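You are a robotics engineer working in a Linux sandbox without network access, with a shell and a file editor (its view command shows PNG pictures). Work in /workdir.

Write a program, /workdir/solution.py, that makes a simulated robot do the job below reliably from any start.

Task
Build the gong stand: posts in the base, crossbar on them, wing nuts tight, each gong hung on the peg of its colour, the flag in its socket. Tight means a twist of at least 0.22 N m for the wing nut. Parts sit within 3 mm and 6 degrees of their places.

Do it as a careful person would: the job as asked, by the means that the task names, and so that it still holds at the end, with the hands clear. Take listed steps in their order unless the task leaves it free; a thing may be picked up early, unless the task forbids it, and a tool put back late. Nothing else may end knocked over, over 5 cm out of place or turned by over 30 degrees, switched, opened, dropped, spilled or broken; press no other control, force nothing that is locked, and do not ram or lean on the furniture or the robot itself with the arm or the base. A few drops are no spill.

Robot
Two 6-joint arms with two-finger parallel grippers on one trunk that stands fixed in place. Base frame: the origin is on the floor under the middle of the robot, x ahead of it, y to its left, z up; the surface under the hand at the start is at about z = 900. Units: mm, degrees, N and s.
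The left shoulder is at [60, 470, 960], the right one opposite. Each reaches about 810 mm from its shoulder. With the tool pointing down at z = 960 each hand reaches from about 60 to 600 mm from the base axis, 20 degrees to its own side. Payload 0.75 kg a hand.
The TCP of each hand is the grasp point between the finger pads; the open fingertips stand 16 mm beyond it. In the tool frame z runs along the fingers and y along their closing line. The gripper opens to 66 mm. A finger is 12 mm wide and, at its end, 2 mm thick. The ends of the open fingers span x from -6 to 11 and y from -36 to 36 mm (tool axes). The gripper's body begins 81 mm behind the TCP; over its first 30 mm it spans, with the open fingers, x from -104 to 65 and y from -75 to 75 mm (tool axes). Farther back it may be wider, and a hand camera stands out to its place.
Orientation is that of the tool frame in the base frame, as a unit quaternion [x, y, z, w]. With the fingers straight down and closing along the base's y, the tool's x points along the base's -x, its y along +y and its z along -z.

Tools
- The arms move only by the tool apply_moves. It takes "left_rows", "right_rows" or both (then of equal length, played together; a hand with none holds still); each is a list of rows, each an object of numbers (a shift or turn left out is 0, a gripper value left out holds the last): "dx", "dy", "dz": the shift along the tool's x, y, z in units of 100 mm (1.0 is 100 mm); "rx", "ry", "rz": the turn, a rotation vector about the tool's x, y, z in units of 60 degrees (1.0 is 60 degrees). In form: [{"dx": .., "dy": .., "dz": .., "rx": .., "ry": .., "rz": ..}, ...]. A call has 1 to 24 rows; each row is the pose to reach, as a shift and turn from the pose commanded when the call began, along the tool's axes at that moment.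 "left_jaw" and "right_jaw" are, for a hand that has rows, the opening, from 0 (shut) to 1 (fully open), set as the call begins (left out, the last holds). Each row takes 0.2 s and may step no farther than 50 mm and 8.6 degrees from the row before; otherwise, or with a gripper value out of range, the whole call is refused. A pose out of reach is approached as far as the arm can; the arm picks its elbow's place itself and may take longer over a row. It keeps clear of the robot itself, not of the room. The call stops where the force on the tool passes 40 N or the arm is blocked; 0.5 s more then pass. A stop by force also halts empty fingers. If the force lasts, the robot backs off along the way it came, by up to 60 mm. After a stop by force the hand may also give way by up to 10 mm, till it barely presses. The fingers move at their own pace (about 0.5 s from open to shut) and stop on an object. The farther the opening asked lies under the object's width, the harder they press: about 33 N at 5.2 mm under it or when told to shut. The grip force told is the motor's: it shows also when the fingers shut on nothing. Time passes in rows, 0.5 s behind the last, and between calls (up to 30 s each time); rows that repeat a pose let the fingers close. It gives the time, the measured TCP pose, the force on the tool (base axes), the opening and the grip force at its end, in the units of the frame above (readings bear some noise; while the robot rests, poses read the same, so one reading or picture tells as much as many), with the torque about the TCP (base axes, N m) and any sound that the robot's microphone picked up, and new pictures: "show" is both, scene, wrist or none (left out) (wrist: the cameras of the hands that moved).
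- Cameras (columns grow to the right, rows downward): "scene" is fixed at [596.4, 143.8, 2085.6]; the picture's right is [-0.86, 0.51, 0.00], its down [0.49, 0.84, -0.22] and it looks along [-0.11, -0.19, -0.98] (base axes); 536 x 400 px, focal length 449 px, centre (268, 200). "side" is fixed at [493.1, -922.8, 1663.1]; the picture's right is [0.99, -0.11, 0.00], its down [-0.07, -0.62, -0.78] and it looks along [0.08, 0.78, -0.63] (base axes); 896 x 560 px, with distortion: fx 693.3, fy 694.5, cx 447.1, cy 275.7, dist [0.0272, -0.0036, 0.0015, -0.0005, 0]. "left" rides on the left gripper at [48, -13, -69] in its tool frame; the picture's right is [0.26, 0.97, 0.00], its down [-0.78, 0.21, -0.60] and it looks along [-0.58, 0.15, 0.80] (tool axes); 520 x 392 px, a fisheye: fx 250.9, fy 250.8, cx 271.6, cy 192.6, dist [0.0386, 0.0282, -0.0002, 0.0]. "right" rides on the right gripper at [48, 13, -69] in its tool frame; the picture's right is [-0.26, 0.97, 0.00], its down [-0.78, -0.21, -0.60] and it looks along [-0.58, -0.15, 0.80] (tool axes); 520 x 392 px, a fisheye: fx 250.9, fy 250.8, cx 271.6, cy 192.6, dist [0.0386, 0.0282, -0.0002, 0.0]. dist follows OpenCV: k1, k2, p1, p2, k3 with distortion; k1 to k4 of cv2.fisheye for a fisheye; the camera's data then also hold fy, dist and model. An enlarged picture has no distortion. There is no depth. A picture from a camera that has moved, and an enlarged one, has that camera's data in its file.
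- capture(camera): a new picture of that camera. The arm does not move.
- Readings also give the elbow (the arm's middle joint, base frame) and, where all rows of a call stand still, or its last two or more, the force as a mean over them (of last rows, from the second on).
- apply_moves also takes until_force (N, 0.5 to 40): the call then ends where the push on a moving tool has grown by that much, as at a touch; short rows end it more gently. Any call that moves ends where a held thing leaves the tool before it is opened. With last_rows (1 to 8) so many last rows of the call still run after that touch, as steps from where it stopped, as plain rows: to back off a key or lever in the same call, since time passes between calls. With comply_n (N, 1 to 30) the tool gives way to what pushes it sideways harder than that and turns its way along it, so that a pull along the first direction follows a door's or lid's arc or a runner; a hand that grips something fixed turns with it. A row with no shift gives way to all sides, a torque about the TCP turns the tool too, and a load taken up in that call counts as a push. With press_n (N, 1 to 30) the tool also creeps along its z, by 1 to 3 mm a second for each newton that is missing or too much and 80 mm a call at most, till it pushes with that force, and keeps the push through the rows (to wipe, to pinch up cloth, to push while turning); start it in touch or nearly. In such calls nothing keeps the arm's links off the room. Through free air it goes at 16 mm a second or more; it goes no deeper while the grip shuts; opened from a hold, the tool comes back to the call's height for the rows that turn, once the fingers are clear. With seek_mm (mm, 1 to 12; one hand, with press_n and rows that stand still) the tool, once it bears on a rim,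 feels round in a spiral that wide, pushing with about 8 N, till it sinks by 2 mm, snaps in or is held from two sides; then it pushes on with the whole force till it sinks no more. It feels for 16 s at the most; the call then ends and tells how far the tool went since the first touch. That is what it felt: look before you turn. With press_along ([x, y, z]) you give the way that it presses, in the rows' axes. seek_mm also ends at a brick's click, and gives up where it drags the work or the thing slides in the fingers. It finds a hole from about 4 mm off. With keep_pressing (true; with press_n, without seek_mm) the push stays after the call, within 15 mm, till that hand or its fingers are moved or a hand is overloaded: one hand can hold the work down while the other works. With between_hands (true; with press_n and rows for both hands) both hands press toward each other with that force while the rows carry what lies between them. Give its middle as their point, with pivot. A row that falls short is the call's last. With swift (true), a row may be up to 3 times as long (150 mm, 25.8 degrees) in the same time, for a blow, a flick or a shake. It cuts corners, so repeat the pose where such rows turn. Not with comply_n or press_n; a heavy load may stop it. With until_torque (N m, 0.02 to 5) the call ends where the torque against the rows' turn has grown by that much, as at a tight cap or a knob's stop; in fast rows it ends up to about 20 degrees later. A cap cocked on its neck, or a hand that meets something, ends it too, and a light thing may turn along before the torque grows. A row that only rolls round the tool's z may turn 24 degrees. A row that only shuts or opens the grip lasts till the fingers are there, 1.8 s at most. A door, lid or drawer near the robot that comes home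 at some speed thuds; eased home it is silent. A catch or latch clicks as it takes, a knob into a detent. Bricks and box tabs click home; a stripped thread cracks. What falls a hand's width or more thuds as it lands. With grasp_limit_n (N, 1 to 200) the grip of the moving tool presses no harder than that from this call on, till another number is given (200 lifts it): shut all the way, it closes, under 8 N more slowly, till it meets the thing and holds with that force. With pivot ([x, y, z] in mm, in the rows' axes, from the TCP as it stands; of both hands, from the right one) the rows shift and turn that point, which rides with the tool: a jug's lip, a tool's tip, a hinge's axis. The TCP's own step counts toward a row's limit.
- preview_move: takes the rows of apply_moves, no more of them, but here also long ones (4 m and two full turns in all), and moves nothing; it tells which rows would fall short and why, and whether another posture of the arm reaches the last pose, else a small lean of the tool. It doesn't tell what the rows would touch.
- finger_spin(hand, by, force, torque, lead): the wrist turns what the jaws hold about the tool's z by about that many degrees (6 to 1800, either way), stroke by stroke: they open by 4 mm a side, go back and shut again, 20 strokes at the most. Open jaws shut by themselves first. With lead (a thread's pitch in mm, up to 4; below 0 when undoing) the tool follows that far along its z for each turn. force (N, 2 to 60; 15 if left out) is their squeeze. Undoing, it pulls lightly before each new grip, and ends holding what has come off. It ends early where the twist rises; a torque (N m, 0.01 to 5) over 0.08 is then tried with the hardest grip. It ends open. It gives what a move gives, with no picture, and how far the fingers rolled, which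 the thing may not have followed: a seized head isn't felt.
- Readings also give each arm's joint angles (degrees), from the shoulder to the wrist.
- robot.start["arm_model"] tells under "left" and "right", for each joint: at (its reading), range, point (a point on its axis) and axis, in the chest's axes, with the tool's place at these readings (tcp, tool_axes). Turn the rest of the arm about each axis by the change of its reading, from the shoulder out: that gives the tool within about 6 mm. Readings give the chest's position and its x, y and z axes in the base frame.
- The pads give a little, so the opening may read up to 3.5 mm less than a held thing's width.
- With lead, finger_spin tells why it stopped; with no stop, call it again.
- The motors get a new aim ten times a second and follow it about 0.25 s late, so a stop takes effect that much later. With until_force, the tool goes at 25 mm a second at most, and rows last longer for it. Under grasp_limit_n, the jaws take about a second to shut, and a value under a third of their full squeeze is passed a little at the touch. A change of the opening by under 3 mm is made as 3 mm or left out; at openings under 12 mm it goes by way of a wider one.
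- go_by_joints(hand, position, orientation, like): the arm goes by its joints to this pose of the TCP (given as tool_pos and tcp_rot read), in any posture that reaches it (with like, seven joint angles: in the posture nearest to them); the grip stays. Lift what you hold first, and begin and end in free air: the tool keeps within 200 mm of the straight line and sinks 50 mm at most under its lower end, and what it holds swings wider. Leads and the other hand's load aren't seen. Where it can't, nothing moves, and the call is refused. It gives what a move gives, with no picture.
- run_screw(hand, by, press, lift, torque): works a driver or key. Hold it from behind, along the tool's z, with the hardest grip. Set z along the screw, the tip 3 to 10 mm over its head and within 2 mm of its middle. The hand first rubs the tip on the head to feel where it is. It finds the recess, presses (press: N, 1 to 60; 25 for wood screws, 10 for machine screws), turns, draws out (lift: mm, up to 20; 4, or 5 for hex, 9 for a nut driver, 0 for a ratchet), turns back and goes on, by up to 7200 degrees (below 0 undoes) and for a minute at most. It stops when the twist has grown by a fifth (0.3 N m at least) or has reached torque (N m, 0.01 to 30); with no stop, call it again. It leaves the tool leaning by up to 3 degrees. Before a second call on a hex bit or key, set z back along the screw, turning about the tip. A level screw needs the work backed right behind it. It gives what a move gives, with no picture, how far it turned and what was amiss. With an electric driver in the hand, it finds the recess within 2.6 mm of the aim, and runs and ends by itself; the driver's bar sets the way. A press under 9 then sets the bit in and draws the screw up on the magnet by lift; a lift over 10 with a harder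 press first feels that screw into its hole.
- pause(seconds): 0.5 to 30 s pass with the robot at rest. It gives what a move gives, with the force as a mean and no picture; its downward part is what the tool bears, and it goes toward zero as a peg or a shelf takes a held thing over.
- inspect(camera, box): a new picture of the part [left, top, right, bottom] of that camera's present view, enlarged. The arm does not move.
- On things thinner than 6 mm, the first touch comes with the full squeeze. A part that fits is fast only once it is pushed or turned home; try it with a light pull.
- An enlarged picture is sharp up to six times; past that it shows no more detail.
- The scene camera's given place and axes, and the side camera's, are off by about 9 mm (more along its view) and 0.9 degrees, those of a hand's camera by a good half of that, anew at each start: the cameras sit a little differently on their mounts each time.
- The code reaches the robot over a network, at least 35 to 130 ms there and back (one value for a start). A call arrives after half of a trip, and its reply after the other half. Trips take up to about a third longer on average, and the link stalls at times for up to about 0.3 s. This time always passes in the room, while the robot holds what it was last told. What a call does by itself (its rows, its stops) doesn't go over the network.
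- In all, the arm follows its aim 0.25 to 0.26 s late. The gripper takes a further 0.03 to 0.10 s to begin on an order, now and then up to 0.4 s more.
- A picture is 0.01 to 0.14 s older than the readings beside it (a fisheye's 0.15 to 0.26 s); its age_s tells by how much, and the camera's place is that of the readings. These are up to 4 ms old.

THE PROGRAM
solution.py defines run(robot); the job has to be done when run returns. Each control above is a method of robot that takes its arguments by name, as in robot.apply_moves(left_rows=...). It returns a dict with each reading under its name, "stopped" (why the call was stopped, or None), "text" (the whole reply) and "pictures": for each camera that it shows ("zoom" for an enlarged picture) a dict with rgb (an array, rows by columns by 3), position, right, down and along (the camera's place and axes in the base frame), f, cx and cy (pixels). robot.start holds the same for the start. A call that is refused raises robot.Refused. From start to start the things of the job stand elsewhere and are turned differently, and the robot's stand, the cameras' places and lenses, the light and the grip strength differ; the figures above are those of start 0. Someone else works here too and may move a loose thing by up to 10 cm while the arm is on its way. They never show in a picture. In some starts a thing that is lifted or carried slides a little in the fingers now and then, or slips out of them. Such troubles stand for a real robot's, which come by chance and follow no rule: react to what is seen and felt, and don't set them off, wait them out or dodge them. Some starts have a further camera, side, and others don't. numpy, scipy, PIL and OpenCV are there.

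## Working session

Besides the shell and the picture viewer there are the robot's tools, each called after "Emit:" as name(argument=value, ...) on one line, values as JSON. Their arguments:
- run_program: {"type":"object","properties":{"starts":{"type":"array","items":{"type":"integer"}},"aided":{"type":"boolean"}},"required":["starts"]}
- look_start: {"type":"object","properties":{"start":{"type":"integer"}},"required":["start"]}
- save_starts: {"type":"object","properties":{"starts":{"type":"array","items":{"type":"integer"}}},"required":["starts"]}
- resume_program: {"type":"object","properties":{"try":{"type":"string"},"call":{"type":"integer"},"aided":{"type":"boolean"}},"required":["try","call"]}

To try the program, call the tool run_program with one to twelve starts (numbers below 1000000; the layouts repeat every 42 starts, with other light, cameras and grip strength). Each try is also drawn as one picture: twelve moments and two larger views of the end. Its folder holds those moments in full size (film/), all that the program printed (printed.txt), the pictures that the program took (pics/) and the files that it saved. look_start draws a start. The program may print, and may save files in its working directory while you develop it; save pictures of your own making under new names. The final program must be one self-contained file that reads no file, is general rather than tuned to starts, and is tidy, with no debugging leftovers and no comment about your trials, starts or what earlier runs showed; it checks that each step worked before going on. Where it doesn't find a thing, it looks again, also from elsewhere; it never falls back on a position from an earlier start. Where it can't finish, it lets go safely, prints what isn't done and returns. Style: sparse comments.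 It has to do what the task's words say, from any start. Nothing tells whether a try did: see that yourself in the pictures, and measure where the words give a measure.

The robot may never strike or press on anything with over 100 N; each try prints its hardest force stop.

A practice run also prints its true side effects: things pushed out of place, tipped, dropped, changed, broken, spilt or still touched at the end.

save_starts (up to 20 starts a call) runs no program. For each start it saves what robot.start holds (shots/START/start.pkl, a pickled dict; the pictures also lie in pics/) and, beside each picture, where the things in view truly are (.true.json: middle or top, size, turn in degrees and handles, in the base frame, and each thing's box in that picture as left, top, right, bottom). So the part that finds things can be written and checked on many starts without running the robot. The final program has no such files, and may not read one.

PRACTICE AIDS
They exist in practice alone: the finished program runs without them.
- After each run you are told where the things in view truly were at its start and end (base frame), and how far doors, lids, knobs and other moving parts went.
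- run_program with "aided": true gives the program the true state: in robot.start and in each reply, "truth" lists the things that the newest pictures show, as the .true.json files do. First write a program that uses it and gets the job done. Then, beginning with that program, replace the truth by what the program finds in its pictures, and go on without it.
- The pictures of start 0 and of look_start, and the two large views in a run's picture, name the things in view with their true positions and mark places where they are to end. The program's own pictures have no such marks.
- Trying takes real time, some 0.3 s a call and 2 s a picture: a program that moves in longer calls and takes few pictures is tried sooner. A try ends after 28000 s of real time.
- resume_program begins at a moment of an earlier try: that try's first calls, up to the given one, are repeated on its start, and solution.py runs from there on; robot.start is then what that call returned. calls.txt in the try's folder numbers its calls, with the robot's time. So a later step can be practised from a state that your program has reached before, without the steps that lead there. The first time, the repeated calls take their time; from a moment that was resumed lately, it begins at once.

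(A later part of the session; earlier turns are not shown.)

```bash
cd /workdir/src; cat s40_arm.py s45_kinds.py s50_scene.py
```

```text
# ---------------------------------------------------------------- moving an arm

DOWN = np.diag([-1.0, 1, -1])
OPEN = 66
# Degrees that each joint gives way: per metre of lever to elbow, wrist and tool, per litre of load, and by friction
SAG = np.array([(0, 1, 0, 0, 0, 0), (0, 1.1, 1.1, 0, 0, 0), (0, .8, .85, 2.1, 1.5, 0)])
LOAD_SAG = np.array([0, 7.5, 8, 24, 13, 0])
FRICTION = np.array([(.25, .14, .19, .1, .07, .18), (0, .45, .28, .15, .3, 0)])


def eased(count):
    t = np.arange(1, count + 1) / count
    return t * t * (3 - 2 * t)


def joint_path(a, b, count):
    """A straight way in the joints, save that the wrist stops rolling while it passes through its straight."""
    t = np.r_[0, eased(count)]
    rolled = t
    if a[4] * b[4] < 0:
        rolled = np.r_[0, np.cumsum(np.diff(t) * (np.abs(a[4] + (t[1:] + t[:-1]) / 2 * (b[4] - a[4])) > 10) + 1e-9)]
        rolled /= rolled[-1]
    return (a + np.c_[t, t, t, rolled, t, rolled] * (b - a))[1:]


class Arm:
    def __init__(self, world, name):
        start, beliefs = world.robot.start, world.beliefs
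        self.world, self.name, self.side = world, name, 1 if name == "left" else -1
        self.chain = Chain(start["arm_model"][name])
        chest = pose(start["chest position"], Rotation.from_matrix(np.transpose(start["chest axes"])).as_matrix())
        self.stand = chest @ pose(self.chain.shoulder)
        self.foot = Frame(beliefs, self.stand, (6, 6, 3, .6, .6, .6))
        self.joints = Joints(beliefs, self.chain, self.foot)
        self.tool = Frame(beliefs, np.eye(4), 6 * [.1], self.joints)
        mount = inv(tool_reading(start, name)) @ View(start["pictures"][name]).told
        self.camera = Frame(beliefs, mount, (5, 5, 6, .4, .4, .4), self.tool)
        self.take_readings(start)
        self.aim, self.way, self.bias = self.q, np.zeros(6), np.zeros(6)
        self.held = self.grip = None

    @property
    def q(self):
        return self.joints.read

    @property
    def W(self):
        return self.tool.W

    def take_readings(self, reply):
        chain, name = self.chain, self.name
        angles = np.array(reply[name + "_joint angles"])[chain.USED] * chain.sign + chain.zero
        q = chain.nearest(inv(self.stand) @ tool_reading(reply, name), angles)
        change = np.abs(q - self.q).sum()
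        keep = np.exp(-change / 150)
        self.tool.T = twist(keep * untwist(self.tool.T, 0 * Z), 0 * Z)
        self.tool.fade(keep)
        self.joints.read = q
        self.joints.nudge(0)
        self.tool.loosen(np.sqrt(1.003 + .04 * min(change, 3) - keep ** 2) * np.array([.4, .4, .4, .15, .15, .15]))
        self.width = reply[name + "_width"]
        self.wrench = np.r_[reply[name + "_wrist_force"], reply[name + "_wrist_torque"]]

    def solve(self, W):
        """Joint readings in both wrist postures for true tool poses, and how well the arm is placed there."""
        both, spare = self.chain.solve(inv(self.foot.W) @ W @ inv(self.tool.T))
        both = both - self.joints.offset
        room = np.minimum(both - self.chain.low, self.chain.high - both).min(-1)
        return both, np.minimum.reduce(np.broadcast_arrays(
            room - 4, np.abs(both[..., 4]) - 14, spare[..., None] - 7, self.fold_gap(both)))

    def nearest(self, W, like):
        offset = self.joints.offset
        return self.chain.nearest(inv(self.foot.W) @ W @ inv(self.tool.T), like + offset) - offset

    def fold_gap(self, q):
        """The gap between the hand's outer parts and its own forearm."""
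        back = -(turns(2, -q[..., 5]) @ turns(1, -q[..., 4]))[..., 2]
        parts = np.array([(-85, 0, 85), (0, 62, 110), (0, -62, 110)])
        along = np.maximum(back @ parts.T, 0)
        return (np.sqrt((parts ** 2).sum(1) - along ** 2) - (62, 50, 50)).min(-1)

    def poses(self, q):
        """True poses of the tool and of the forearm."""
        elbow, _, axes, T = self.chain.links(q + self.joints.offset)
        forearm = T.copy()
        forearm[..., :3, :3], forearm[..., :3, 3] = axes, elbow
        return self.foot.W @ T @ self.tool.T, self.foot.W @ forearm

    def boxes(self, q=None, width=None):
        tool, forearm = self.poses(self.q if q is None else q)
        return placed_boxes(hand_boxes(self.width if width is None else width), tool) + placed_boxes(FOREARM, forearm)

    def load(self):
        """The room that the held thing needs in case it has slid, and where it sits on the tool."""
        if not self.held:
            return None
        points, inside = self.held.kind.points, inv(self.W) @ self.held.W
        return Cloud(points, .1 * np.maximum(np.linalg.norm(at(inside, points), axis=1) - 30, 0)), inside

    def gaps(self, q, boxes, width, load=None):
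        tool, forearm = self.poses(q)
        gaps = np.minimum(hand_cloud(round(width)).gaps(tool, boxes), FOREARM_CLOUD.gaps(forearm, boxes))
        return gaps if load is None else np.minimum(gaps, load[0].gaps(tool @ load[1], boxes))

    def lag(self, q, way):
        """How far the aim has to lie from the joints, against their sag and friction."""
        (axes, points), (elbow, wrist, _, T) = self.chain.axes(q), self.chain.links(q)
        levers = np.array([(np.cross(p - points, -Z) * axes).sum(1) / 1000 for p in (elbow, wrist, T[:3, 3])])
        sag = (levers * SAG).sum(0) + levers[2] * LOAD_SAG * (self.held.kind.volume if self.held else 0)
        return way * (FRICTION[0] + FRICTION[1] * np.abs(sag)) - sag + self.bias

    def send(self, aims, jaw=None, **how):
        """Plays rows to these joint aims; tells why it stopped, if it did."""
        if jaw is not None:
            how[self.name + "_jaw"] = float(np.clip(jaw / OPEN, 0, 1))
        todo, stride = list(aims), 3 if how.get("swift") else 1
        while todo:
            rows, origin, last = [], inv(self.chain.tool(self.aim)), np.eye(4)
            while todo and len(rows) < 24:
                T = origin @ self.chain.tool(todo[0])
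                step = inv(last) @ T
                if norm(step[:3, 3]) > 48 * stride or norm(rotvec(step[:3, :3])) > 8.3 * stride:
                    todo.insert(0, (self.aim + todo[0]) / 2)
                    continue
                values = np.r_[T[:3, 3] / 100, rotvec(T[:3, :3]) / 60]
                rows.append(dict(zip(("dx", "dy", "dz", "rx", "ry", "rz"), values.tolist())))
                self.aim, last = todo.pop(0), T
            reply = self.world.act("apply_moves", **{self.name + "_rows": rows}, **how)
            if reply["stopped"]:
                self.bias = np.zeros(6)
                self.aim = self.q + self.lag(self.q, 0)
            if self.held and self.width < self.grip.width - 4:
                raise Slipped(self)
            if reply["stopped"]:
                return reply["stopped"]
        return None

    def play(self, path, touching=False, **how):
        """Follows joint readings, one a row. In free air it learns from what it misses by."""
        aims, last = [], self.q
        for q in path:
            self.way, last = np.clip(self.way + (q - last) / .15, -1, 1), q
            aims.append(q + self.lag(q, self.way))
        stopped = self.send(aims, **how)
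        miss = path[-1] - self.q
        if not touching and not stopped and np.abs(miss).max() < 2.5:
            self.bias = np.clip(self.bias + .5 * miss, -1.2, 1.2)
        return stopped

    def path_through(self, poses, like=None):
        path = [self.q if like is None else like]
        for W in poses:
            path.append(self.nearest(W, path[-1]))
        path = np.array(path)
        if ((path[1:] < self.chain.low + 1).any() or (path[1:] > self.chain.high - 1).any()
                or path[1:, 2].min() < 9 or np.abs(np.diff(path, axis=0)).max() > 30):
            raise Trouble("the way is out of the %s arm's reach" % self.name)
        return path[1:]

    def line(self, W, step=12.0, start=None, **how):
        start = self.W if start is None else start
        d = untwist(W @ inv(start), start[:3, 3])
        count = int(max(norm(d[:3]) / step, 2.5 * norm(d[3:]) / step)) + 2
        return self.play(self.path_through([between(start, W, t) for t in eased(count)]), **how)

    def settle(self, W, within=.6, point=(0, 0, 0), loose=None, tries=8):
        """Corrects till a point of the tool is where the pose puts it; along the loose way less is asked."""
        for _ in range(tries):
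            miss = at(W, point) - at(self.W, point)
            if loose is not None:
                miss -= .7 * loose * (miss @ loose)
            if norm(miss) < within and norm(rotvec(W[:3, :3] @ self.W[:3, :3].T)) < .8:
                return True
            self.line(W)
        return False

    def set_jaw(self, opening, **how):
        self.send([self.aim] * 4, opening, **how)

    def route(self, goal):
        """Joint postures to pass through, found by trying by-ways; what is carried stays over the bench if it can."""
        boxes, ends = self.world.boxes(self), np.array([self.q, goal])
        tools, load = self.poses(ends)[0], self.load()
        tight = self.gaps(ends, boxes, self.width, load)
        inland = min(30, *self.world.inland(tools[:, :3, 3])) if load else None

        def free(a, b, attempt):
            if a[4] * b[4] < 0 and np.abs(b - a)[[3, 5]].max() > 6 * (abs(a[4] - b[4]) - 20):
                return False
            path = joint_path(a, b, int(np.abs(b - a) @ (1, 1, .8, .4, .4, .3) / 1.4) + 3)
            tips, widen = self.poses(path)[0][:, :3, 3], .12 / (1 + attempt / 100)
            need = np.min([gap - 1.5 + widen * np.abs(path - end) @ (6, 6, 5, 2, 2, 1) for gap, end in zip(tight, ends)], 0)
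            if load and self.world.inland(tips).min() < inland - 15 - attempt / 2:
                return False
            return bool(tips[:, 0].min() > min(170, self.W[0, 3] - 5) and self.fold_gap(path).min() > -4
                        and (self.gaps(path, boxes, self.width, load) > np.minimum(need, 12)).all())

        if free(self.q, goal, 0):
            return [goal]
        trees = [[self.q]], [[goal]]
        for attempt in range(500):
            if attempt % 4 == 3:
                k = RNG.integers(2)
                via = self.nearest(shifted(backed(tools[k], RNG.uniform(0, 90)), RNG.uniform(0, 70) * Z), ends[k])
            else:
                via = self.q + RNG.choice([0, .5, 1, RNG.random()]) * (goal - self.q)
                via += min(.3 + attempt / 30, 3) * (RNG.normal(size=6) * (10, 7, 9, 12, 12, 12) - (0, 10, 4, 0, 0, 0))
            via = np.clip(via, np.maximum(self.chain.low + 5, (-120, -60, 20, -180, -180, -180)), self.chain.high - 5)
            if abs(via[4]) < 15 or self.gaps(via, boxes, self.width, load)[0] < 10:
                continue
            found = []
            for tree in trees:
                ways = sorted(tree[1:], key=lambda way: norm(way[-1] - via))[:2]
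                found.append(next((way + [via] for way in tree[:1] + ways if free(way[-1], via, attempt)), None))
                tree += [found[-1]] if found[-1] else []
            if all(found):
                return found[0][1:] + found[1][-2::-1]
        raise Trouble("no free way for the %s arm" % self.name)

    def travel(self, goal):
        path = [self.q]
        for via in self.route(goal):
            size = np.abs(via - path[-1])
            pace = 5 if self.held else 7
            path += list(joint_path(path[-1], via, int(max(size[:3].sum() * 1.3, size[3:].sum() * .9) / pace) + 3))
        stopped = self.play(path[1:])
        if stopped or np.abs(self.q - goal).max() > 5:
            raise Trouble("the %s arm was held up: %s" % (self.name, stopped or (self.q - goal).round()))

    def go_by_joints(self, q):
        aim = q + self.lag(q, 0)
        T = self.stand @ self.chain.tool(aim)
        self.world.act("go_by_joints", hand=self.name, position=T[:3, 3].tolist(),
                       orientation=Rotation.from_matrix(T[:3, :3]).as_quat().tolist(),
                       like=np.insert((aim - self.chain.zero) * self.chain.sign, 2, 0).tolist())
        self.aim = aim
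# ---------------------------------------------------------------- kinds of things and their grips

Grip = collections.namedtuple("Grip", "T width cost yields", defaults=(0.0, 5.0))
PLAY = 12


def grips_about(point, closing, ahead, width, leans, cost=0.0, depth=11.0, yields=5.0):
    """Tool poses that pinch a point, from the way ahead leaned about the closing line."""
    grips = []
    for lean, flip in itertools.product(leans, (1, -1)):
        R = frame(rot(closing, lean) @ ahead, flip * closing)
        grips.append(Grip(pose(point - R @ (4.5, 0, depth), R), width, cost, yields))
    return grips


class Kind:
    """Its looks, its room, its grips and the ways it can rest, each as a turn about its x axis."""

    def __init__(self, shape, boxes, grips=(), rests=(0,), paint="odd"):
        self.shape, self.boxes, self.paint = shape, boxes, paint
        self.points = skin(boxes, 6 if max(half.max() for _, half in boxes) < 80 else 10)
        self.cloud = Cloud(self.points, 0)
        self.centre = (self.points.min(0) + self.points.max(0)) / 2
        self.grips = [g for g in grips if hand_cloud(round(g.width + 6)).gaps(g.T, boxes)[0] > 0
                      and hand_cloud(round(g.width + PLAY)).gaps(backed(g.T, 52), boxes)[0] > 13]
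        self.size, self.volume = norm(np.ptp(self.points, axis=0)), sum(8e-6 * half.prod() for _, half in boxes)
        turned = [pose(-R @ self.centre, R) for R in turns(0, np.array(rests))]
        self.rests = [shifted(T, -Z * at(T, self.points)[:, 2].min()) for T in turned]


def post_kind():
    grips = []
    for closing in (X, Y):
        for z, cost in ((45, 4), (65, 0), (85, 1), (102, 3)):
            grips += grips_about(z * Z, closing, -Z, 16, range(-135, 136, 15), cost, 9)
    return Kind(post_shape(), [box((-8, 8), (-8, 8), (0, 112)), box((-3, 3), (-3, 3), (112, 138))], grips,
                (90, 0))


def bar_kind():
    boxes, grips = [box((-150, 150), (-9, 9), (0, 14)), box((-8, 8), (-8, 8), (14, 27.5))], []
    for x in PEGS:
        boxes += [box((x - 6.5, x + 6.5), (-20, -9), (.5, 13.5)), box((x - 4, x + 4), (-35, -20), (3, 11))]
    for x in (8, -33.5, 47):
        grips += grips_about(np.array([x, 0, 7.5]), Y, -Z, 18, range(-40, 41, 10), abs(x) / 4, 12.5)
        grips += grips_about(np.array([x, 0, 5.8]), Y, -Z, 18, range(-20, 21, 10), abs(x) / 4 - 8, 12.5)
    for x in (-33.5, 19, 47):
        for ahead in (Y, -Y):
            grips += grips_about(np.array([x, 0, 7]), Z, ahead, 14, range(-45, 46, 15), abs(x) / 8, 10)
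    return Kind(bar_shape(), boxes, grips, (0, -90))


def nut_kind():
    boxes = [box((-8.5, 8.5), (-8.5, 8.5), (0, 12)), box((-17.5, 17.5), (-2, 2), (6, 22.5))]
    grips = [grip for roll, depth in itertools.product((0, -12, 12, -24, 24), (10, 13)) for grip in
             grips_about(18 * Z, rot(Z, roll) @ X, -Z, 35, range(-150, 151, 15), abs(roll) + 4 * (depth - 10), depth)]
    for ahead, roll, skew_ in itertools.product((Y, -Y), (0, -18, 18), (0, -18, 18)):
        R, cost = rot(X, roll) @ rot(Y, skew_), 30 + abs(roll) + abs(skew_)
        grips += grips_about(11.5 * Z, R @ Z, R @ ahead, 23 + abs(skew_) / 3, range(-45, 46, 15), cost, 13.5, 19)
    return Kind(nut_shape(), boxes, grips, (90, 0, 180))


def gong_kind(colour):
    w = GONG_WIDTH[colour]
    top = w + 33
    boxes = [box((-w / 2, w / 2), (-2, 2), (0, w)), box((-10, 10), (-2, 2), (w, top))]
    across = [*range(-135, -44, 15), *range(45, 136, 15)]
    grips = (grips_about((top - 7) * Z, X, -Z, 20, range(-90, 91, 15), 0)
             + grips_about((w + 8) * Z, X, -Z, 20, across, 1)
             + grips_about((top - 12) * Z, X, -Z, 20, across, 30, 15)
             + grips_about(w / 2 * Z, X, -Z, w, across, 1))
    return Kind(gong_shape(colour), boxes, grips, (90,))


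def flag_kind():
    boxes = [box((-6, 6), (-6, 6), (0, 44)), box((-2, 2), (-2, 2), (44, 75)), box((2, 20), (-1, 1), (50, 75)),
             box((20, 36), (-1, 1), (56, 68))]
    grips = []
    for turn in range(0, 180, 15):
        grips += grips_about(32 * Z, rot(Z, turn) @ X, -Z, 12, range(-105, 106, 15))
    return Kind(flag_shape(), boxes, grips, (90, -90))


def base_kind():
    boxes = [box((-150, 150), (-40, 40), (0, 8))] + [box((x - 14, x + 14), (-14, 14), (8, 34)) for x in (-SPAN, SPAN)]
    return Kind(base_shape(), boxes, paint="dark")


def holder_kind(sx, sy, sz):
    return Kind(holder_shape(sx, sy, sz), [box((-sx / 2, sx / 2), (-sy / 2, sy / 2), (0, sz))], paint="wood")


class Thing(Frame):
    def __init__(self, beliefs, name, kind):
        super().__init__(beliefs, pose(R=rot(Z, -90)), 6 * [0])
        self.name, self.kind, self.found, self.mounted = name, kind, False, False

    @property
    def centre(self):
        return at(self.W, self.kind.centre)

    @property
    def boxes(self):
        return placed_boxes(self.kind.boxes, self.W)
# ---------------------------------------------------------------- the robot's room and its cameras

def solid_shape(boxes):
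    s = Shape()
    for T, half in boxes:
        s.solid(at(T, box_points(*zip(-half, half))))
    return s


HAND_SHAPE, FOREARM_SHAPE = solid_shape(HAND), solid_shape(FOREARM)
OWN_HAND_SHAPE = solid_shape(HAND[:4])


class World:
    def __init__(self, robot):
        self.robot, self.beliefs = robot, Beliefs()
        self.left, self.right = self.arms = Arm(self, "left"), Arm(self, "right")
        self.whole = {name: View(picture) for name, picture in robot.start["pictures"].items()}
        self.cameras = {"scene": Frame(self.beliefs, self.whole["scene"].told, (7, 7, 12, .6, .6, .6)),
                        "left": self.left.camera, "right": self.right.camera}
        self.table, self.clutter, self.things, self.rim, self.pegs, self.tight = 900.0, [], [], None, {}, []
        post, nut = post_kind(), nut_kind()
        self.base, self.bar, self.flag = (self.add(*row) for row in (
            ("base", base_kind()), ("crossbar", bar_kind()), ("flag", flag_kind())))
        self.gong_holder = self.add("gong holder", holder_kind(180, 130, 16))
        self.post_holder = self.add("post holder", holder_kind(150, 45, 24))
        self.posts, self.nuts = [self.add("post", post) for _ in "ab"], [self.add("wing nut", nut) for _ in "ab"]
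        self.gongs = {colour: self.add(colour + " gong", gong_kind(colour)) for colour in COLOURS}

    def add(self, name, kind):
        self.things.append(Thing(self.beliefs, name, kind))
        return self.things[-1]

    def other(self, arm):
        return self.right if arm is self.left else self.left

    def act(self, control, **arguments):
        try:
            reply = getattr(self.robot, control)(**arguments)
        except self.robot.Refused as why:
            raise Trouble("%s was refused: %s" % (control, why))
        for arm in self.arms:
            arm.take_readings(reply)
        return reply

    def rest_on_table(self, thing):
        """Takes in that a thing lies in the nearest of its resting poses."""
        W, centre = thing.W, thing.centre
        rest = max(thing.kind.rests, key=lambda T: T[2, :3] @ W[2, :3])
        spot = flat_pose(*centre[:2], self.table, yaw_of(W[:3, 0]))
        firm = thing.kind.size > 150
        self.beliefs.tell(Marker(thing, inv(rest)), None, spot,
                          (99, 99, .1, .05, .05, 99) if firm else (99, 99, .5, 3, 5, 99))

    def inland(self, points):
        """How far points lie from the bench's edge."""
        return -(points[..., :2] @ self.rim[:, :2].T + self.rim[:, 2]).max(-1)

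    def jostle(self):
        """After a touch the stand may have shifted, and what isn't tight yet may have wobbled."""
        self.base.loosen((.4, .4, 0, 0, 0, .15))
        play = .2 if len(self.tight) == 2 else 1
        for post in self.posts:
            if post.mounted:
                post.loosen(play * np.array([.1, .1, .1, .5, .3, .3]))
        if self.bar.mounted:
            self.bar.loosen(play * np.array([.7, 1.2, .2, 1.5, .1, .3]))

    def fixed_boxes(self, without=()):
        """The table, the arms' feet, the clutter and all things that are in no hand."""
        boxes = [box((-500, 1500), (-1500, 1500), (self.table - 500, self.table))] + self.clutter
        boxes += [box((-90, 90), (-90, 90), (-100, 50), arm.stand) for arm in self.arms]
        for thing in self.things:
            if thing.found and thing not in without and not any(thing is arm.held for arm in self.arms):
                boxes += thing.boxes
        return boxes

    def boxes(self, arm, without=()):
        other = self.other(arm)
        boxes = self.fixed_boxes(without) + other.boxes()
        return boxes + other.held.boxes if other.held and other.held not in (arm.held, *without) else boxes

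    def screens(self, camera, without=None):
        """All that may hide something from a camera."""
        placed = [(thing.kind.shape, thing.W) for thing in self.things if thing.found and thing is not without]
        for arm in self.arms:
            tool, forearm = arm.poses(arm.q)
            if without is not arm.tool:
                placed += fingers_at(tool, arm.width)
            placed += [(OWN_HAND_SHAPE, tool)] if camera == arm.name else [(HAND_SHAPE, tool), (FOREARM_SHAPE, forearm)]
        return placed

    def blank(self, camera):
        """The camera's whole view as it stands now, to project with."""
        view = copy.copy(self.whole[camera])
        view.T = self.cameras[camera].W
        return view

    def picture(self, camera, points=None, margin=10.0):
        """A new picture, enlarged round the points; None where they are out of sight."""
        view = self.blank(camera)
        if points is None:
            return View(self.robot.capture(camera=camera)["pictures"][camera], view.T)
        uv = view.pixels(points)
        seen = view.inside(uv) & ((points - view.T[:3, 3]) @ view.T[:3, 2] > 20)
        if not seen.any():
            return None
        size = np.array([view.width, view.height])
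        shape = np.ones(2) if view.dist is not None else size / size[0]
        half = (np.ptp(uv[seen], axis=0) / 2 + margin * view.scale(points[seen].mean(0))) / shape
        if view.dist is not None and half.max() > 150:
            return self.picture(camera)
        half = np.clip(half.max(), size[0] / 12, (size / shape).min() / 2 - 1) * shape
        middle = np.clip((uv[seen].min(0) + uv[seen].max(0)) / 2, half, size - half - 1)
        reply = self.robot.inspect(camera=camera, box=np.r_[middle - half, middle + half].round(1).tolist())
        return View(reply["pictures"]["zoom"], view.T)

    def observe(self, view, camera, thing, placed=None, slack=(1.0, 1.0), least=.55):
        """Fits a thing in a picture and learns from it: True, False where it isn't there, None if out of sight."""
        eye = self.cameras[camera]
        view.T, others = eye.W, self.screens(camera, thing)
        placed = placed or [(thing.kind.shape, thing.W)]
        line = Outline(view, placed, others, 0 * Z)
        if line.weight.sum() < 14:
            return None
        pivot = line.points.mean(0)
        extra = np.repeat(slack, 3)
        fit = Fit(view, placed, 1.5 * self.beliefs.spread(thing, eye, pivot) + np.diag(extra ** 2), pivot, others)
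        self.note(view, camera, thing, placed, others, fit)
        if fit.quality < least:
            return False
        rows, values = fit.measurement(view)
        if not self.beliefs.learn(thing, eye, pivot, rows, values, np.eye(len(rows)), 25):
            thing.loosen(1.5 * extra if isinstance(thing, Thing) else 6 * [.3], pose(pivot))
            return self.beliefs.learn(thing, eye, pivot, rows, values, np.eye(len(rows)), 40)
        return True

    def note(self, *_):
        pass

    def look(self, camera, things, points=None, margin=10.0, **how):
        if points is None:
            points = np.vstack([at(thing.W, thing.kind.points) for thing in things])
        view = self.picture(camera, points, margin)
        return [view and self.observe(view, camera, thing, **how) for thing in things]

    def sight(self, thing, cameras):
        """Whether one of the cameras finds a thing near where it is believed, searching ever wider."""
        for slack in ((1, 1), (3, 4), (6, 8)):
            if any([self.look(camera, [thing], margin=10 + slack[0], slack=slack)[0] for camera in cameras]):
                return True
        return False

    def report(self, *_):
        pass

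    def see_fingers(self, arm, camera):
        view = self.picture(camera, at(arm.W, box_points((0, 10), (-45, 45), (-20, 16))), 5)
        return view and self.observe(view, camera, arm.tool, fingers_at(arm.W, arm.width), (.3, .1))
```

```bash
cd /workdir/src; cat s55_survey.py s60_handle.py
```

```text
# ---------------------------------------------------------------- finding things from above

AREA = (150, 820), (-660, 600)


def top_view(world, camera):
    """The bench at a pixel to the millimetre, pieced together from enlarged pictures and turned to look straight down."""
    (x0, x1), (y0, y1) = AREA
    whole = world.picture(camera)
    x, y = np.meshgrid(np.arange(x0, x1), np.arange(y1, y0, -1))
    ground = np.dstack([x, y, np.full(x.shape, world.table)])
    uv = whole.pixels(ground)
    coarse, known = whole.sample(uv), whole.inside(uv, 0)
    total, weights = .01 * coarse, np.full(x.shape + (1,), .01, np.float32)
    size = np.array([whole.width, whole.height])
    tile = size * np.clip(whole.scale(ground.mean((0, 1))) * .85, 1 / 6, 1)
    low, high = uv[known].min(0), uv[known].max(0)
    corners = [np.linspace(a, max(a, b - t), int((b - a) / (.93 * t)) + 1) for a, b, t in zip(low, high, tile)]
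    for corner in itertools.product(*corners) if camera == "scene" else ():
        corner = np.minimum(corner, size - tile - 1)
        if ((uv > corner) & (uv < corner + tile)).all(-1)[:, 50:-70].sum() < 2000:
            continue
        reply = world.robot.inspect(camera=camera, box=np.r_[corner, corner + tile].round(1).tolist())
        view = View(reply["pictures"]["zoom"], whole.T)
        spot = view.pixels(ground)
        weight = np.clip(np.minimum(spot, (view.width, view.height) - spot - 1).min(-1), 0, 30)[..., None]
        fine, shown = view.sample(spot, view.rgb.astype(np.float32)), weight[..., 0] > 0
        total += weight * fine * np.median((coarse[shown] + 1) / (fine[shown] + 1), 0)
        weights += weight
    eye = whole.T[:3, 3]
    return View(dict(rgb=np.clip(total / weights, 1, 255) * known[..., None], f=eye[2] - world.table, position=eye,
                     cx=eye[0] - x0 + .5, cy=y1 - eye[1] + .5, right=X, down=-Y, along=-Z))


def disc(width):
    return cv2.getStructuringElement(cv2.MORPH_ELLIPSE, (width, width))


def painted(size, hulls):
    mask = np.zeros(size, np.uint8)
    for uv in hulls:
        cv2.fillConvexPoly(mask, cv2.convexHull(np.clip(uv, -5000, 5000).round().astype(np.int32)), 1)
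    return mask


def strips(mask, step=8):
    """Rectangles (left, right, top, bottom) that cover a mask, closely on its left side."""
    found = []
    for top in range(0, len(mask), step):
        ends = np.flatnonzero(np.diff(np.r_[0, mask[top:top + step].any(0), 0]))
        for left, right in ends.reshape(-1, 2):
            rows = top + np.flatnonzero(mask[top:top + step, left:right].any(1))
            old = next((r for r in found if r[3] == rows[0] and abs(r[4] - left) < 3 and abs(r[1] - right) < 40), None)
            if old:
                old[:4] = min(old[0], left), max(old[1], right), old[2], rows[-1] + 1
            else:
                found.append([left, right, rows[0], rows[-1] + 1, left])
    return [r[:4] for r in found]


class Survey:
    """What stands out from the bench's own colour in a view from above."""

    def __init__(self, world, camera="scene"):
        self.world, self.camera, self.picture = world, camera, top_view(world, camera)
        self.mount = inv(world.cameras[camera].W) @ self.picture.T
        image = self.picture.image + 1
        steep = np.linalg.norm([cv2.Sobel(np.log(image + 20), cv2.CV_32F, *d, scale=1 / 8) for d in ((1, 0), (0, 1))],
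                               axis=0).max(2)
        grey = image.mean(2)
        plain = (cv2.blur(steep, (7, 7)) < .008) & (grey > .75 * np.percentile(grey[grey > 1.5], 90))
        v, u = np.indices(grey.shape) / 500
        terms = np.dstack([u ** i * v ** j for i in range(3) for j in range(3 - i)])
        ratio = image / np.median(image[plain], 0)
        for slack in (.15, .1, .06):
            bare = plain & (np.abs(ratio - 1).max(2) < slack)
            few = bare[::5, ::5]
            ratio = image / np.maximum(terms @ np.linalg.lstsq(terms[::5, ::5][few], image[::5, ::5][few], None)[0], 30)
        self.ratio, level = ratio, ratio.mean(2)
        bare = cv2.morphologyEx(bare.astype(np.uint8), cv2.MORPH_OPEN, np.ones((21, 21)))
        self.bench = painted(grey.shape, [np.argwhere(bare)[:, ::-1]]) if bare.any() else bare
        self.paints = {"odd": np.max([np.abs(level - 1) / .2 - .9, np.ptp(ratio, axis=2) / level / .07 - .7,
                                      steep / .03 - .5], 0),
                       "dark": (.65 - ratio.max(2)) / .15,
                       "wood": (ratio[..., 0] - ratio[..., 2]) / level / .2 - 1}

    @property
    def view(self):
        self.picture.T = self.world.cameras[self.camera].W @ self.mount
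        return self.picture

    def ground(self, uv, height=0.0):
        """The spot on the bench under what a pixel shows at that height."""
        view, table = self.view, self.world.table
        eye, ray = view.T[:3, 3], view.T[:3, :3] @ np.r_[(uv - view.centre) / view.focal, 1]
        return np.r_[(eye + ray * (table + height - eye[2]) / ray[2])[:2], table]

    def covered(self, placed):
        return painted(self.bench.shape, [self.view.pixels(at(T, hull)) for shape, T in placed for hull in shape.hulls])

    def guesses(self, thing, others):
        """Resting poses whose silhouette matches a patch of the thing's paint, the best first."""
        kind = thing.kind
        cell, step = int(np.clip(kind.size / 60, 2, 4)), int(np.clip(900 / kind.size, 3, 15))
        like = np.clip(self.paints[kind.paint], 0, 1) * self.bench
        like = np.where(cv2.dilate(self.covered(others), disc(5)), .25, like).astype(np.float32)
        like = cv2.resize(like, None, fx=1 / cell, fy=1 / cell, interpolation=cv2.INTER_AREA)
        poses, half = [pose(R=rot(Z, a)) @ rest for rest in kind.rests for a in range(0, 360, step)], kind.size / 2 + 16
        scores = []
        for T in poses:
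            body = painted(2 * [2 * int(half / cell) + 1],
                           [at(T, hull)[:, :2] * (1, -1) / cell + int(half / cell) for hull in kind.shape.hulls])
            rim = cv2.dilate(body, disc(2 * (13 // cell) + 1)) - cv2.dilate(body, disc(2 * (4 // cell) + 1))
            scores.append(cv2.filter2D(like, -1, body / body.sum() - rim / rim.sum(), borderType=cv2.BORDER_CONSTANT))
        scores = np.array(scores)
        best = scores.max(0)
        peaks = np.argwhere((best >= cv2.dilate(best, disc(15))) & (best > max(.25, .5 * best.max())))
        shifts = box_points(*2 * [range(-6, 7, 2)], [0], [0], [0], [-step / 3, 0, step / 3])
        found = []
        for v, u in sorted(peaks, key=lambda p: -best[tuple(p)])[:6]:
            near = scores[:, max(v - 2, 0):v + 3, max(u - 2, 0):u + 3].reshape(len(poses), -1).max(1)
            for k in np.argsort(-near)[:40]:
                if near[k] < best[v, u] - .2:
                    break
                spot = self.ground((np.array([u, v]) + .5) * cell - .5, at(poses[k], kind.centre)[2])
                W = shifted(poses[k], spot)
                line = Outline(self.view, [(kind.shape, W)], others, spot)
                if line.weight.sum() > 14:
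                    marks = line.scores(shifts, 2)
                    found.append((marks.max() + near[k] / 2, twist(shifts[marks.argmax()], spot) @ W))
        distinct = []
        for _, W in sorted(found, key=lambda row: -row[0]):
            if all(np.abs(untwist(W @ inv(V), V[:3, 3])).max() > 12 for V in distinct):
                distinct.append(W)
        return distinct

    def fit(self, thing, W, others, sigmas=(3, 3, 6, 1, 1, 4)):
        pivot = at(W, thing.kind.centre)
        fit = Fit(self.view, [(thing.kind.shape, W)], np.diag(np.square(sigmas)), pivot, others)
        return fit.quality, twist(fit.d, pivot) @ W

    def find(self, thing):
        """Looks for a thing lying on the bench, and believes it where a closer picture agrees."""
        world, before = self.world, thing.W
        riders = [other for other in world.things if other.found and other.rides_on(thing)]
        for rider in riders:
            rider.found = False
        others = world.screens(self.camera)
        fits = [self.fit(thing, W, others) for W in self.guesses(thing, others)[:6]]
        for rider in riders:
            rider.found = rider is not thing
        for quality, W in sorted(fits, key=lambda row: -row[0])[:3]:
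            twins = [other for other in world.things if other.found and other.kind is thing.kind]
            if quality < .45 or thing.found or any(norm(at(W, thing.kind.centre) - twin.centre) < 14 for twin in twins):
                continue
            if thing.kind.paint != "odd" and W[:3, 0] @ before[:3, 0] < 0:
                W = W @ pose(R=rot(Z, 180))
            thing.put(W, (2, 2, 6, 1, 1, 2), world.cameras[self.camera], pose(at(W, thing.kind.centre)))
            thing.attach(None)
            world.rest_on_table(thing)
            thing.found = bool(world.look(self.camera, [thing])[0])
        if thing.found:
            world.clutter = [b for b in world.clutter if b[1][:2].max() > 35 or thing.kind.cloud.gaps(thing.W, [b])[0] > 3]
        return thing.found

    def match_colours(self, patches):
        """The colour of each of six patches, given as solids, no colour twice."""
        seen = [self.ratio[painted(self.bench.shape, [self.view.pixels(points)]) > 0] for points in patches]
        hues = unit(TINTS)
        misses = [np.percentile(np.linalg.norm(unit(pixels)[:, None] - hues, axis=2), 20, axis=0) for pixels in seen]
        return [COLOURS[k] for k in linear_sum_assignment(np.square(misses))[1]]

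    def outline(self):
        rim = cv2.convexHull(cv2.findNonZero(self.bench))[:, 0]
        return half_spaces(np.array([self.ground(uv)[:2] for uv in rim]))

    def clutter(self):
        """Boxes round all else on the bench, in storeys that stay within its silhouette; what is broad may be tall."""
        world, view = self.world, self.view
        own, bench = cv2.dilate(self.covered(world.screens(self.camera)), disc(25)), cv2.erode(self.bench, disc(9))
        odd = ((self.paints["odd"] > .6) & (own == 0) & (bench > 0)).astype(np.uint8)
        odd = cv2.morphologyEx(cv2.morphologyEx(odd, cv2.MORPH_CLOSE, disc(9)), cv2.MORPH_OPEN, disc(5))
        broad, maybe = cv2.dilate(cv2.morphologyEx(odd, cv2.MORPH_OPEN, disc(91)), disc(9)), odd | own | 1 - bench
        boxes, floors = [], (0, 25, 62, 110, 170)
        for low, high in zip(floors, floors[1:]):
            zoom = view.focal[0] / (view.focal[0] - low)
            lift = np.c_[zoom * np.eye(2), (1 - zoom) * view.centre]
            odd = odd & cv2.warpAffine(maybe, lift, odd.shape[::-1], flags=cv2.WARP_INVERSE_MAP, borderValue=1)
            for left, right, top, bottom in strips(odd if high < 100 else cv2.dilate(odd & broad, disc(int(high / 9)))):
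                a, b = self.ground((left, bottom)), self.ground((right, top))
                boxes.append(box((a[0], b[0]), (a[1], b[1]), (world.table, world.table + high)))
        return boxes
# ---------------------------------------------------------------- looking, picking and passing

Hold = collections.namedtuple("Hold", "cost arm grip q W")
COST = operator.itemgetter(0)


def joint_cost(a, b):
    return np.abs(a - b) @ (1, 1, 1, .5, .5, .3) / 100


def park(arm):
    q = np.array([25.0 * arm.side, -14, 96, 0, 95, 0])
    if np.abs(arm.q - q).max() > 4:
        arm.travel(q)


def go(arm, q):
    """Travels there; the other arm makes room if it has to."""
    other = arm.world.other(arm)
    if not other.held and arm.gaps(q, other.boxes(), arm.width, arm.load())[0] < 14:
        park(other)
    try:
        arm.travel(q)
    except Trouble:
        if other.held:
            raise
        park(other)
        arm.travel(q)


def vantage(arm, points, distances, cost_of, keep_off=(), count=4000):
    """A posture from which the arm's camera sees the points; cost_of rates ways from them to the camera and joints."""
    world, point = arm.world, points.mean(0)
    ways = unit(RNG.normal(size=(count, 3)) + unit(arm.stand[:3, 3] + 400 * Z - point))
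    sight = unit(np.array([-.2, .06 * arm.side, 1]) + RNG.normal(size=(count, 3)) * .08)
    spin = RNG.normal(size=(count, 3))
    bases = [np.stack([z, unit(np.cross(z, y)), unit(np.cross(z, np.cross(z, y)))], -1)
             for z, y in ((-ways, spin), (sight, Y))]
    W = np.tile(np.eye(4), (count, 1, 1))
    W[:, :3, :3] = bases[0] @ bases[1].swapaxes(1, 2)
    eyes = point + ways * RNG.uniform(*distances, (count, 1))
    W[:, :3, 3] = eyes - W[:, :3, :3] @ arm.camera.T[:3, 3]
    both, margin = arm.solve(W)
    k, branch = np.nonzero((margin > 3) & (W[:, 0, 3, None] > 190))
    q = both[k, branch]
    cost = cost_of(ways[k], q) + joint_cost(q, arm.q)
    boxes, screens = world.boxes(arm) + list(keep_off), world.screens(arm.name)
    screens = [(shape, T) for shape, T in screens if norm(T[:3, 3] - arm.W[:3, 3]) > 40]
    order = np.argsort(cost)[:300]
    best, least = None, np.inf
    for i in order[arm.gaps(q[order], boxes, arm.width, arm.load()) > 14][:25]:
        hidden = np.any([shape.hides(at(inv(T), eyes[k[i]]), at(inv(T), points), -1) for shape, T in screens], 0)
        if cost[i] + 10 * hidden.mean() < least:
            best, least = q[i], cost[i] + 10 * hidden.mean()
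    if best is None:
        raise Trouble("no place for the %s camera" % arm.name)
    return best


def calibrate(arm, marks):
    """Learns how the camera sits and how the joints' zeros are off, from views of things that stand still."""
    world, visited = arm.world, []
    for mark in marks:
        def cost_of(ways, q):
            fresh = [np.linalg.norm((q - seen) * (1, 1, 1, 1, 1, .4), axis=1) for seen in visited]
            return 30 * np.maximum(.6 - ways[:, 2], 0) - np.min(fresh + [np.full(len(q), 100)], 0) / 20

        go(arm, vantage(arm, mark[None], (200, 300), cost_of))
        visited.append(arm.q)
        if len(visited) <= 2:
            world.see_fingers(arm, arm.name)
        view = world.picture(arm.name)
        for thing in (world.base, world.bar, world.gong_holder, world.post_holder):
            world.observe(view, arm.name, thing)


def reaches(arm, tools, way, back=40):
    """The arm's joints at tool poses, backed off from them and moved along the way; and how awkward that is."""
    moved = tools.copy()
    moved[..., :3, 3] += way
    both, margin = arm.solve(np.stack([tools, backed(tools, back), moved], -3))
    margin, both = np.minimum(margin.min(-2), 40 - np.ptp(both, axis=-3).max(-1)), both.swapaxes(-2, -3)
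    cost = 12 / (1 + np.abs(margin) / 4) + joint_cost(both[..., 0, :], arm.q) / 2
    return both, np.where(margin > 0, cost, np.inf)


def holds(arm, poses, way, grips, boxes, play, suits=lambda W: 0):
    """The grips with which an arm can have a thing at one of the poses, move it along the way, and come or go empty."""
    if not grips:
        return []
    both, costs = reaches(arm, np.array(poses) @ np.array([grip.T for grip in grips])[:, None], way)
    both = both.reshape(len(grips), -1, 3, 6)
    costs = (costs + np.array([suits(W) for W in poses])[:, None]).reshape(len(grips), -1)
    widths, found = np.array([grip.width for grip in grips]), {}
    for rank, choice in enumerate(costs.argsort(1).T[:16]):
        wanted = np.isfinite(costs[np.arange(len(grips)), choice]) & [rank < 3 or k not in found for k in range(len(grips))]
        for width in set(widths[wanted]):
            i = np.flatnonzero(wanted & (widths == width))
            gap = np.full(len(i), np.inf)
            for mix, room in (((1, 0, 0), play), ((.7, .3, 0), play), ((0, 1, 0), play), ((0, 0, 1), 0)):
                free = gap > .5
                gap[free] = np.minimum(gap[free], arm.gaps(mix @ both[i[free], choice[i[free]]], boxes, width + room))
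            for k, g in zip(i[gap > .5], gap[gap > .5]):
                hold = Hold(costs[k, choice[k]] + 14 / (1 + g) + grips[k].cost, arm, grips[k], both[k, choice[k], 0],
                            poses[choice[k] // 2])
                found[k] = min(hold, found.get(k, hold), key=COST)
    return sorted(found.values(), key=COST)


def can_share(kind, a, b):
    """Whether two hands can hold a thing at once, the second coming in and the first going off."""
    if a.T[:3, 2] @ b.T[:3, 2] > .3:
        return False
    return (hand_cloud(round(b.width + PLAY)).gaps([backed(b.T, d) for d in (0, 20, 45)],
                                                   placed_boxes(hand_boxes(a.width), a.T)).min() > 1.5
            and hand_cloud(round(a.width + PLAY)).gaps([backed(a.T, d) for d in (0, 20, 45)],
                                                       placed_boxes(hand_boxes(b.width), b.T)).min() > 1.5)


def meeting(thing, giver, given, taker, taken, boxes, count=600):
    """Joints of both arms for passing a thing low over the bench, or None."""
    world = giver.world
    across = unit(given.T[:3, 2] - taken.T[:3, 2])
    R = (Rotation.from_rotvec(RNG.normal(size=(count, 3)) * .45).as_matrix() @ frame(-giver.side * Y, X)
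         @ turns(2, RNG.uniform(0, 360, count)) @ frame(across, RNG.normal(size=3)).T)
    spot = world.base.centre + RNG.uniform((-170, -130, 60), (10, 130, 290), (count, 3))
    W = np.tile(np.eye(4), (count, 1, 1))
    W[:, :3, :3], W[:, :3, 3] = R, spot - R @ thing.kind.centre
    cost, joints = (spot[:, 2] - world.table) / 60 + np.maximum(80 - world.inland(spot), 0) / 15, []
    for arm, grip in ((giver, given), (taker, taken)):
        both, costs = reaches(arm, W @ grip.T, 5 * Z, 60)
        cost = cost + costs.min(1)
        joints.append(both[np.arange(count), costs.argmin(1)])
    for order in np.array_split(np.argsort(cost)[:np.isfinite(cost).sum()], 6):
        order = order[thing.kind.cloud.gaps(W[order], boxes) > 14]
        for arm, grip, q in ((giver, given, joints[0]), (taker, taken, joints[1])):
            for k in (0, 1):
                order = order[arm.gaps(q[order, k], boxes, grip.width + PLAY) > 12]
        if len(order):
            return joints[0][order[0], 0], joints[1][order[0], 0]
    return None


def free_spots(world, thing, boxes, count=2500):
    """Poses in which a thing could lie on the bench, and how cramped it is there."""
    spots = RNG.uniform((230, -330, world.table + 2), (world.base.centre[0] + 60, 330, world.table + 2), (count, 3))
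    poses = np.tile(np.eye(4), (count, 1, 1))
    poses[:, :3, :3], poses[:, :3, 3] = turns(2, RNG.uniform(0, 360, count)), spots
    poses = poses @ thing.kind.rests[0]
    room = np.min([box_distance(at(inv(T), spots), half) for T, half in boxes[1:]] + [world.inland(spots) - 15], 0)
    good = np.flatnonzero(room > 12)
    good = good[thing.kind.cloud.gaps(poses[good], boxes[1:]) > 8]
    return poses[good], np.maximum(60 - room[good], 0) / 3


def relay(world, thing, starts, ends, boxes):
    """A first hold, and one to lay the thing down so that it can be taken up in a grip that ends the job."""
    poses, cramped = free_spots(world, thing, boxes)
    groups, total = [], cramped
    for group in (starts, ends):
        group = [h for h in group if len(poses) and
                 hand_cloud(round(h.grip.width + PLAY)).gaps(poses[0] @ h.grip.T, boxes[:1])[0] > 2][:24]
        if not group:
            return None
        total = total + np.min([h.cost + reaches(h.arm, poses @ h.grip.T, 30 * Z)[1].min(1) for h in group], 0)
        groups.append(group)
    options = []
    for k in np.argsort(total)[:min(40, np.isfinite(total).sum())]:
        downs, ups = ([(h.cost + there.cost, h, there) for arm in world.arms for there in
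                       holds(arm, [poses[k]], 30 * Z, [h.grip for h in group if h.arm is arm], boxes, PLAY)
                       for h in group if h.arm is arm and h.grip is there.grip] for group in groups)
        options += [(cost + min(map(COST, ups)) + cramped[k], a, b) for cost, a, b in downs if ups]
        if len(options) > 8:
            break
    return min(options, key=COST)[1:] if options else None


def plan(world, thing, goals, way, lift, suits):
    """The hold of a thing where it is now, and the next: at a goal, in the other hand or on a free spot."""
    boxes, kind = world.fixed_boxes([thing]), thing.kind
    holder = next((arm for arm in world.arms if arm.held is thing), None)
    if holder:
        starts = [Hold(0.0, holder, Grip(inv(thing.W) @ holder.W, holder.grip.width), holder.q, thing.W)]
    else:
        starts = sorted((h for arm in world.arms for h in holds(arm, [thing.W], lift, kind.grips, boxes, PLAY)), key=COST)
    ends = sorted((h for arm in world.arms for h in
                   holds(arm, goals, way, kind.grips + [h.grip for h in starts if arm is holder], boxes, 6, suits)), key=COST)
    chains = [(a.cost + b.cost - a.grip.cost, a, b) for a in starts for b in ends if a.arm is b.arm and a.grip is b.grip]
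    passable = kind.size > 50
    chains += [(a.cost + b.cost + 25, a, b) for a in starts for b in ends
               if passable and a.arm is not b.arm and a.grip.T[:3, 2] @ b.grip.T[:3, 2] < .3]
    for _, a, b in sorted(chains, key=COST)[:1500]:
        if a.arm is b.arm or can_share(kind, a.grip, b.grip) and meeting(thing, a.arm, a.grip, b.arm, b.grip, boxes):
            return a, b
    for a, b in sorted(itertools.product(starts[:8], ends[:8]), key=lambda pair: pair[0].cost + pair[1].cost):
        helper = world.other(a.arm)
        for grip in kind.grips if a.arm is b.arm and passable else ():
            if (grip.cost < 10 and can_share(kind, a.grip, grip) and can_share(kind, grip, b.grip)
                    and meeting(thing, a.arm, a.grip, helper, grip, boxes)
                    and meeting(thing, helper, grip, b.arm, b.grip, boxes)):
                return a, Hold(0.0, helper, grip, None, None)
    found = relay(world, thing, starts, ends, boxes)
    if not found:
        raise Trouble("no grip brings the %s to its place" % thing.name)
    return found


def close_on(arm, thing, grip):
    """Comes the last way in, shuts the fingers and checks that the thing is between them."""
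    world = arm.world
    arm.line(backed(thing.W @ grip.T, 22))
    arm.settle(backed(thing.W @ grip.T, 22), 1.5)
    if world.look(arm.name, [thing])[0] is False:
        arm.line(backed(arm.W, 30))
        raise Lost(thing)
    W = thing.W @ grip.T
    arm.line(W, 6)
    arm.settle(W, .9, tries=4)
    arm.set_jaw(0)
    if not -grip.yields < arm.width - grip.width < 2.5:
        arm.set_jaw(grip.width + PLAY)
        arm.line(backed(arm.W, 40))
        raise Lost(thing)
    arm.grip = grip._replace(width=arm.width)


def reach_for(hold, thing):
    arm, grip = hold.arm, hold.grip
    arm.set_jaw(grip.width + PLAY)
    go(arm, arm.nearest(backed(thing.W @ grip.T, 40), hold.q))
    if not any(arm.world.look(arm.name, [thing], slack=(2, 3))):
        raise Lost(thing)
    close_on(arm, thing, grip)


def take_over(arm, thing):
    """From now on the thing rides in this hand, centred between its pads."""
    pinch = arm.W @ pose((4.5, 0, 10))
    thing.attach(arm.tool)
    thing.loosen((.4, 1, .4, 2, 1.5, 2), pinch)
    rest = arm.W @ inv(arm.grip.T)
    arm.world.beliefs.tell(Marker(thing, inv(rest) @ pinch), arm.tool, pinch, (9, .3, 9, 2.5, 30, 2.5))
    arm.held, thing.mounted = thing, False


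def pick(hold, thing, lift):
    arm, support = hold.arm, thing.parent
    reach_for(hold, thing)
    take_over(arm, thing)
    arm.line(shifted(arm.W, lift), 6, touching=True)
    if support:
        support.loosen((1, 1, 0, 0, 0, .7))
    check_held(arm)


def check_held(arm):
    """Measures anew how the thing sits in the fingers, as it may have slid."""
    world, thing = arm.world, arm.held
    for slide in (1.5, 4, 8):
        thing.loosen(slide * np.array([1, .05, 1, .3, 2, .3]), arm.W @ pose((4.5, 0, 10)))
        if world.look(arm.name, [thing])[0] is not False:
            return
    if not world.look("scene", [thing])[0]:
        raise Slipped(arm)


def let_go(arm, clear=45):
    thing, arm.held = arm.held, None
    if thing.parent is arm.tool:
        thing.attach(None)
    arm.set_jaw(arm.width + 10)
    arm.line(backed(arm.W, clear))


def put_down(hold):
    arm = hold.arm
    thing, world = arm.held, arm.world
    go(arm, arm.nearest(shifted(hold.W, 30 * Z) @ inv(thing.W) @ arm.W, hold.q))
    check_held(arm)
    W = hold.W @ inv(thing.W) @ arm.W
    arm.line(W, 6)
    arm.settle(W, 1.2, tries=3)
    let_go(arm)
    thing.loosen((2, 2, 2, 4, 4, 4), pose(thing.centre))
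    world.rest_on_table(thing)
    if not world.look(arm.name, [thing])[0]:
        raise Lost(thing)


def pass_to(taker, grip, thing):
    world = taker.world
    giver = world.other(taker)
    given = giver.grip._replace(T=inv(thing.W) @ giver.W)
    joints = meeting(thing, giver, given, taker, grip, world.fixed_boxes(), 3000)
    if not joints:
        raise Trouble("no room to pass the %s" % thing.name)
    if taker.gaps(taker.q, giver.boxes(joints[0]), taker.width)[0] < 14:
        park(taker)
    go(giver, joints[0])
    check_held(giver)
    taker.set_jaw(grip.width + PLAY)
    taker.travel(taker.nearest(backed(thing.W @ grip.T, 60), joints[1]))
    world.look(taker.name, [thing], slack=(2, 2))
    try:
        close_on(taker, thing, grip)
    except Lost:
        raise Trouble("the %s hand missed the %s" % (taker.name, thing.name))
    take_over(taker, thing)
    let_go(giver, 55)
    check_held(taker)


def bring(world, thing, goals, way, lift, suits=lambda W: 0):
    """Gets a thing into a hand that can put it at one of the goals; returns that hold."""
    for _ in range(7):
        now, then = plan(world, thing, goals, way, lift, suits)
        if now.arm.held is not thing:
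            pick(now, thing, lift)
        elif then.arm is not now.arm:
            pass_to(then.arm, then.grip, thing)
        elif any(then.W is goal for goal in goals):
            return then
        else:
            put_down(then)
    raise Trouble("the %s can't be brought to its place" % thing.name)
```

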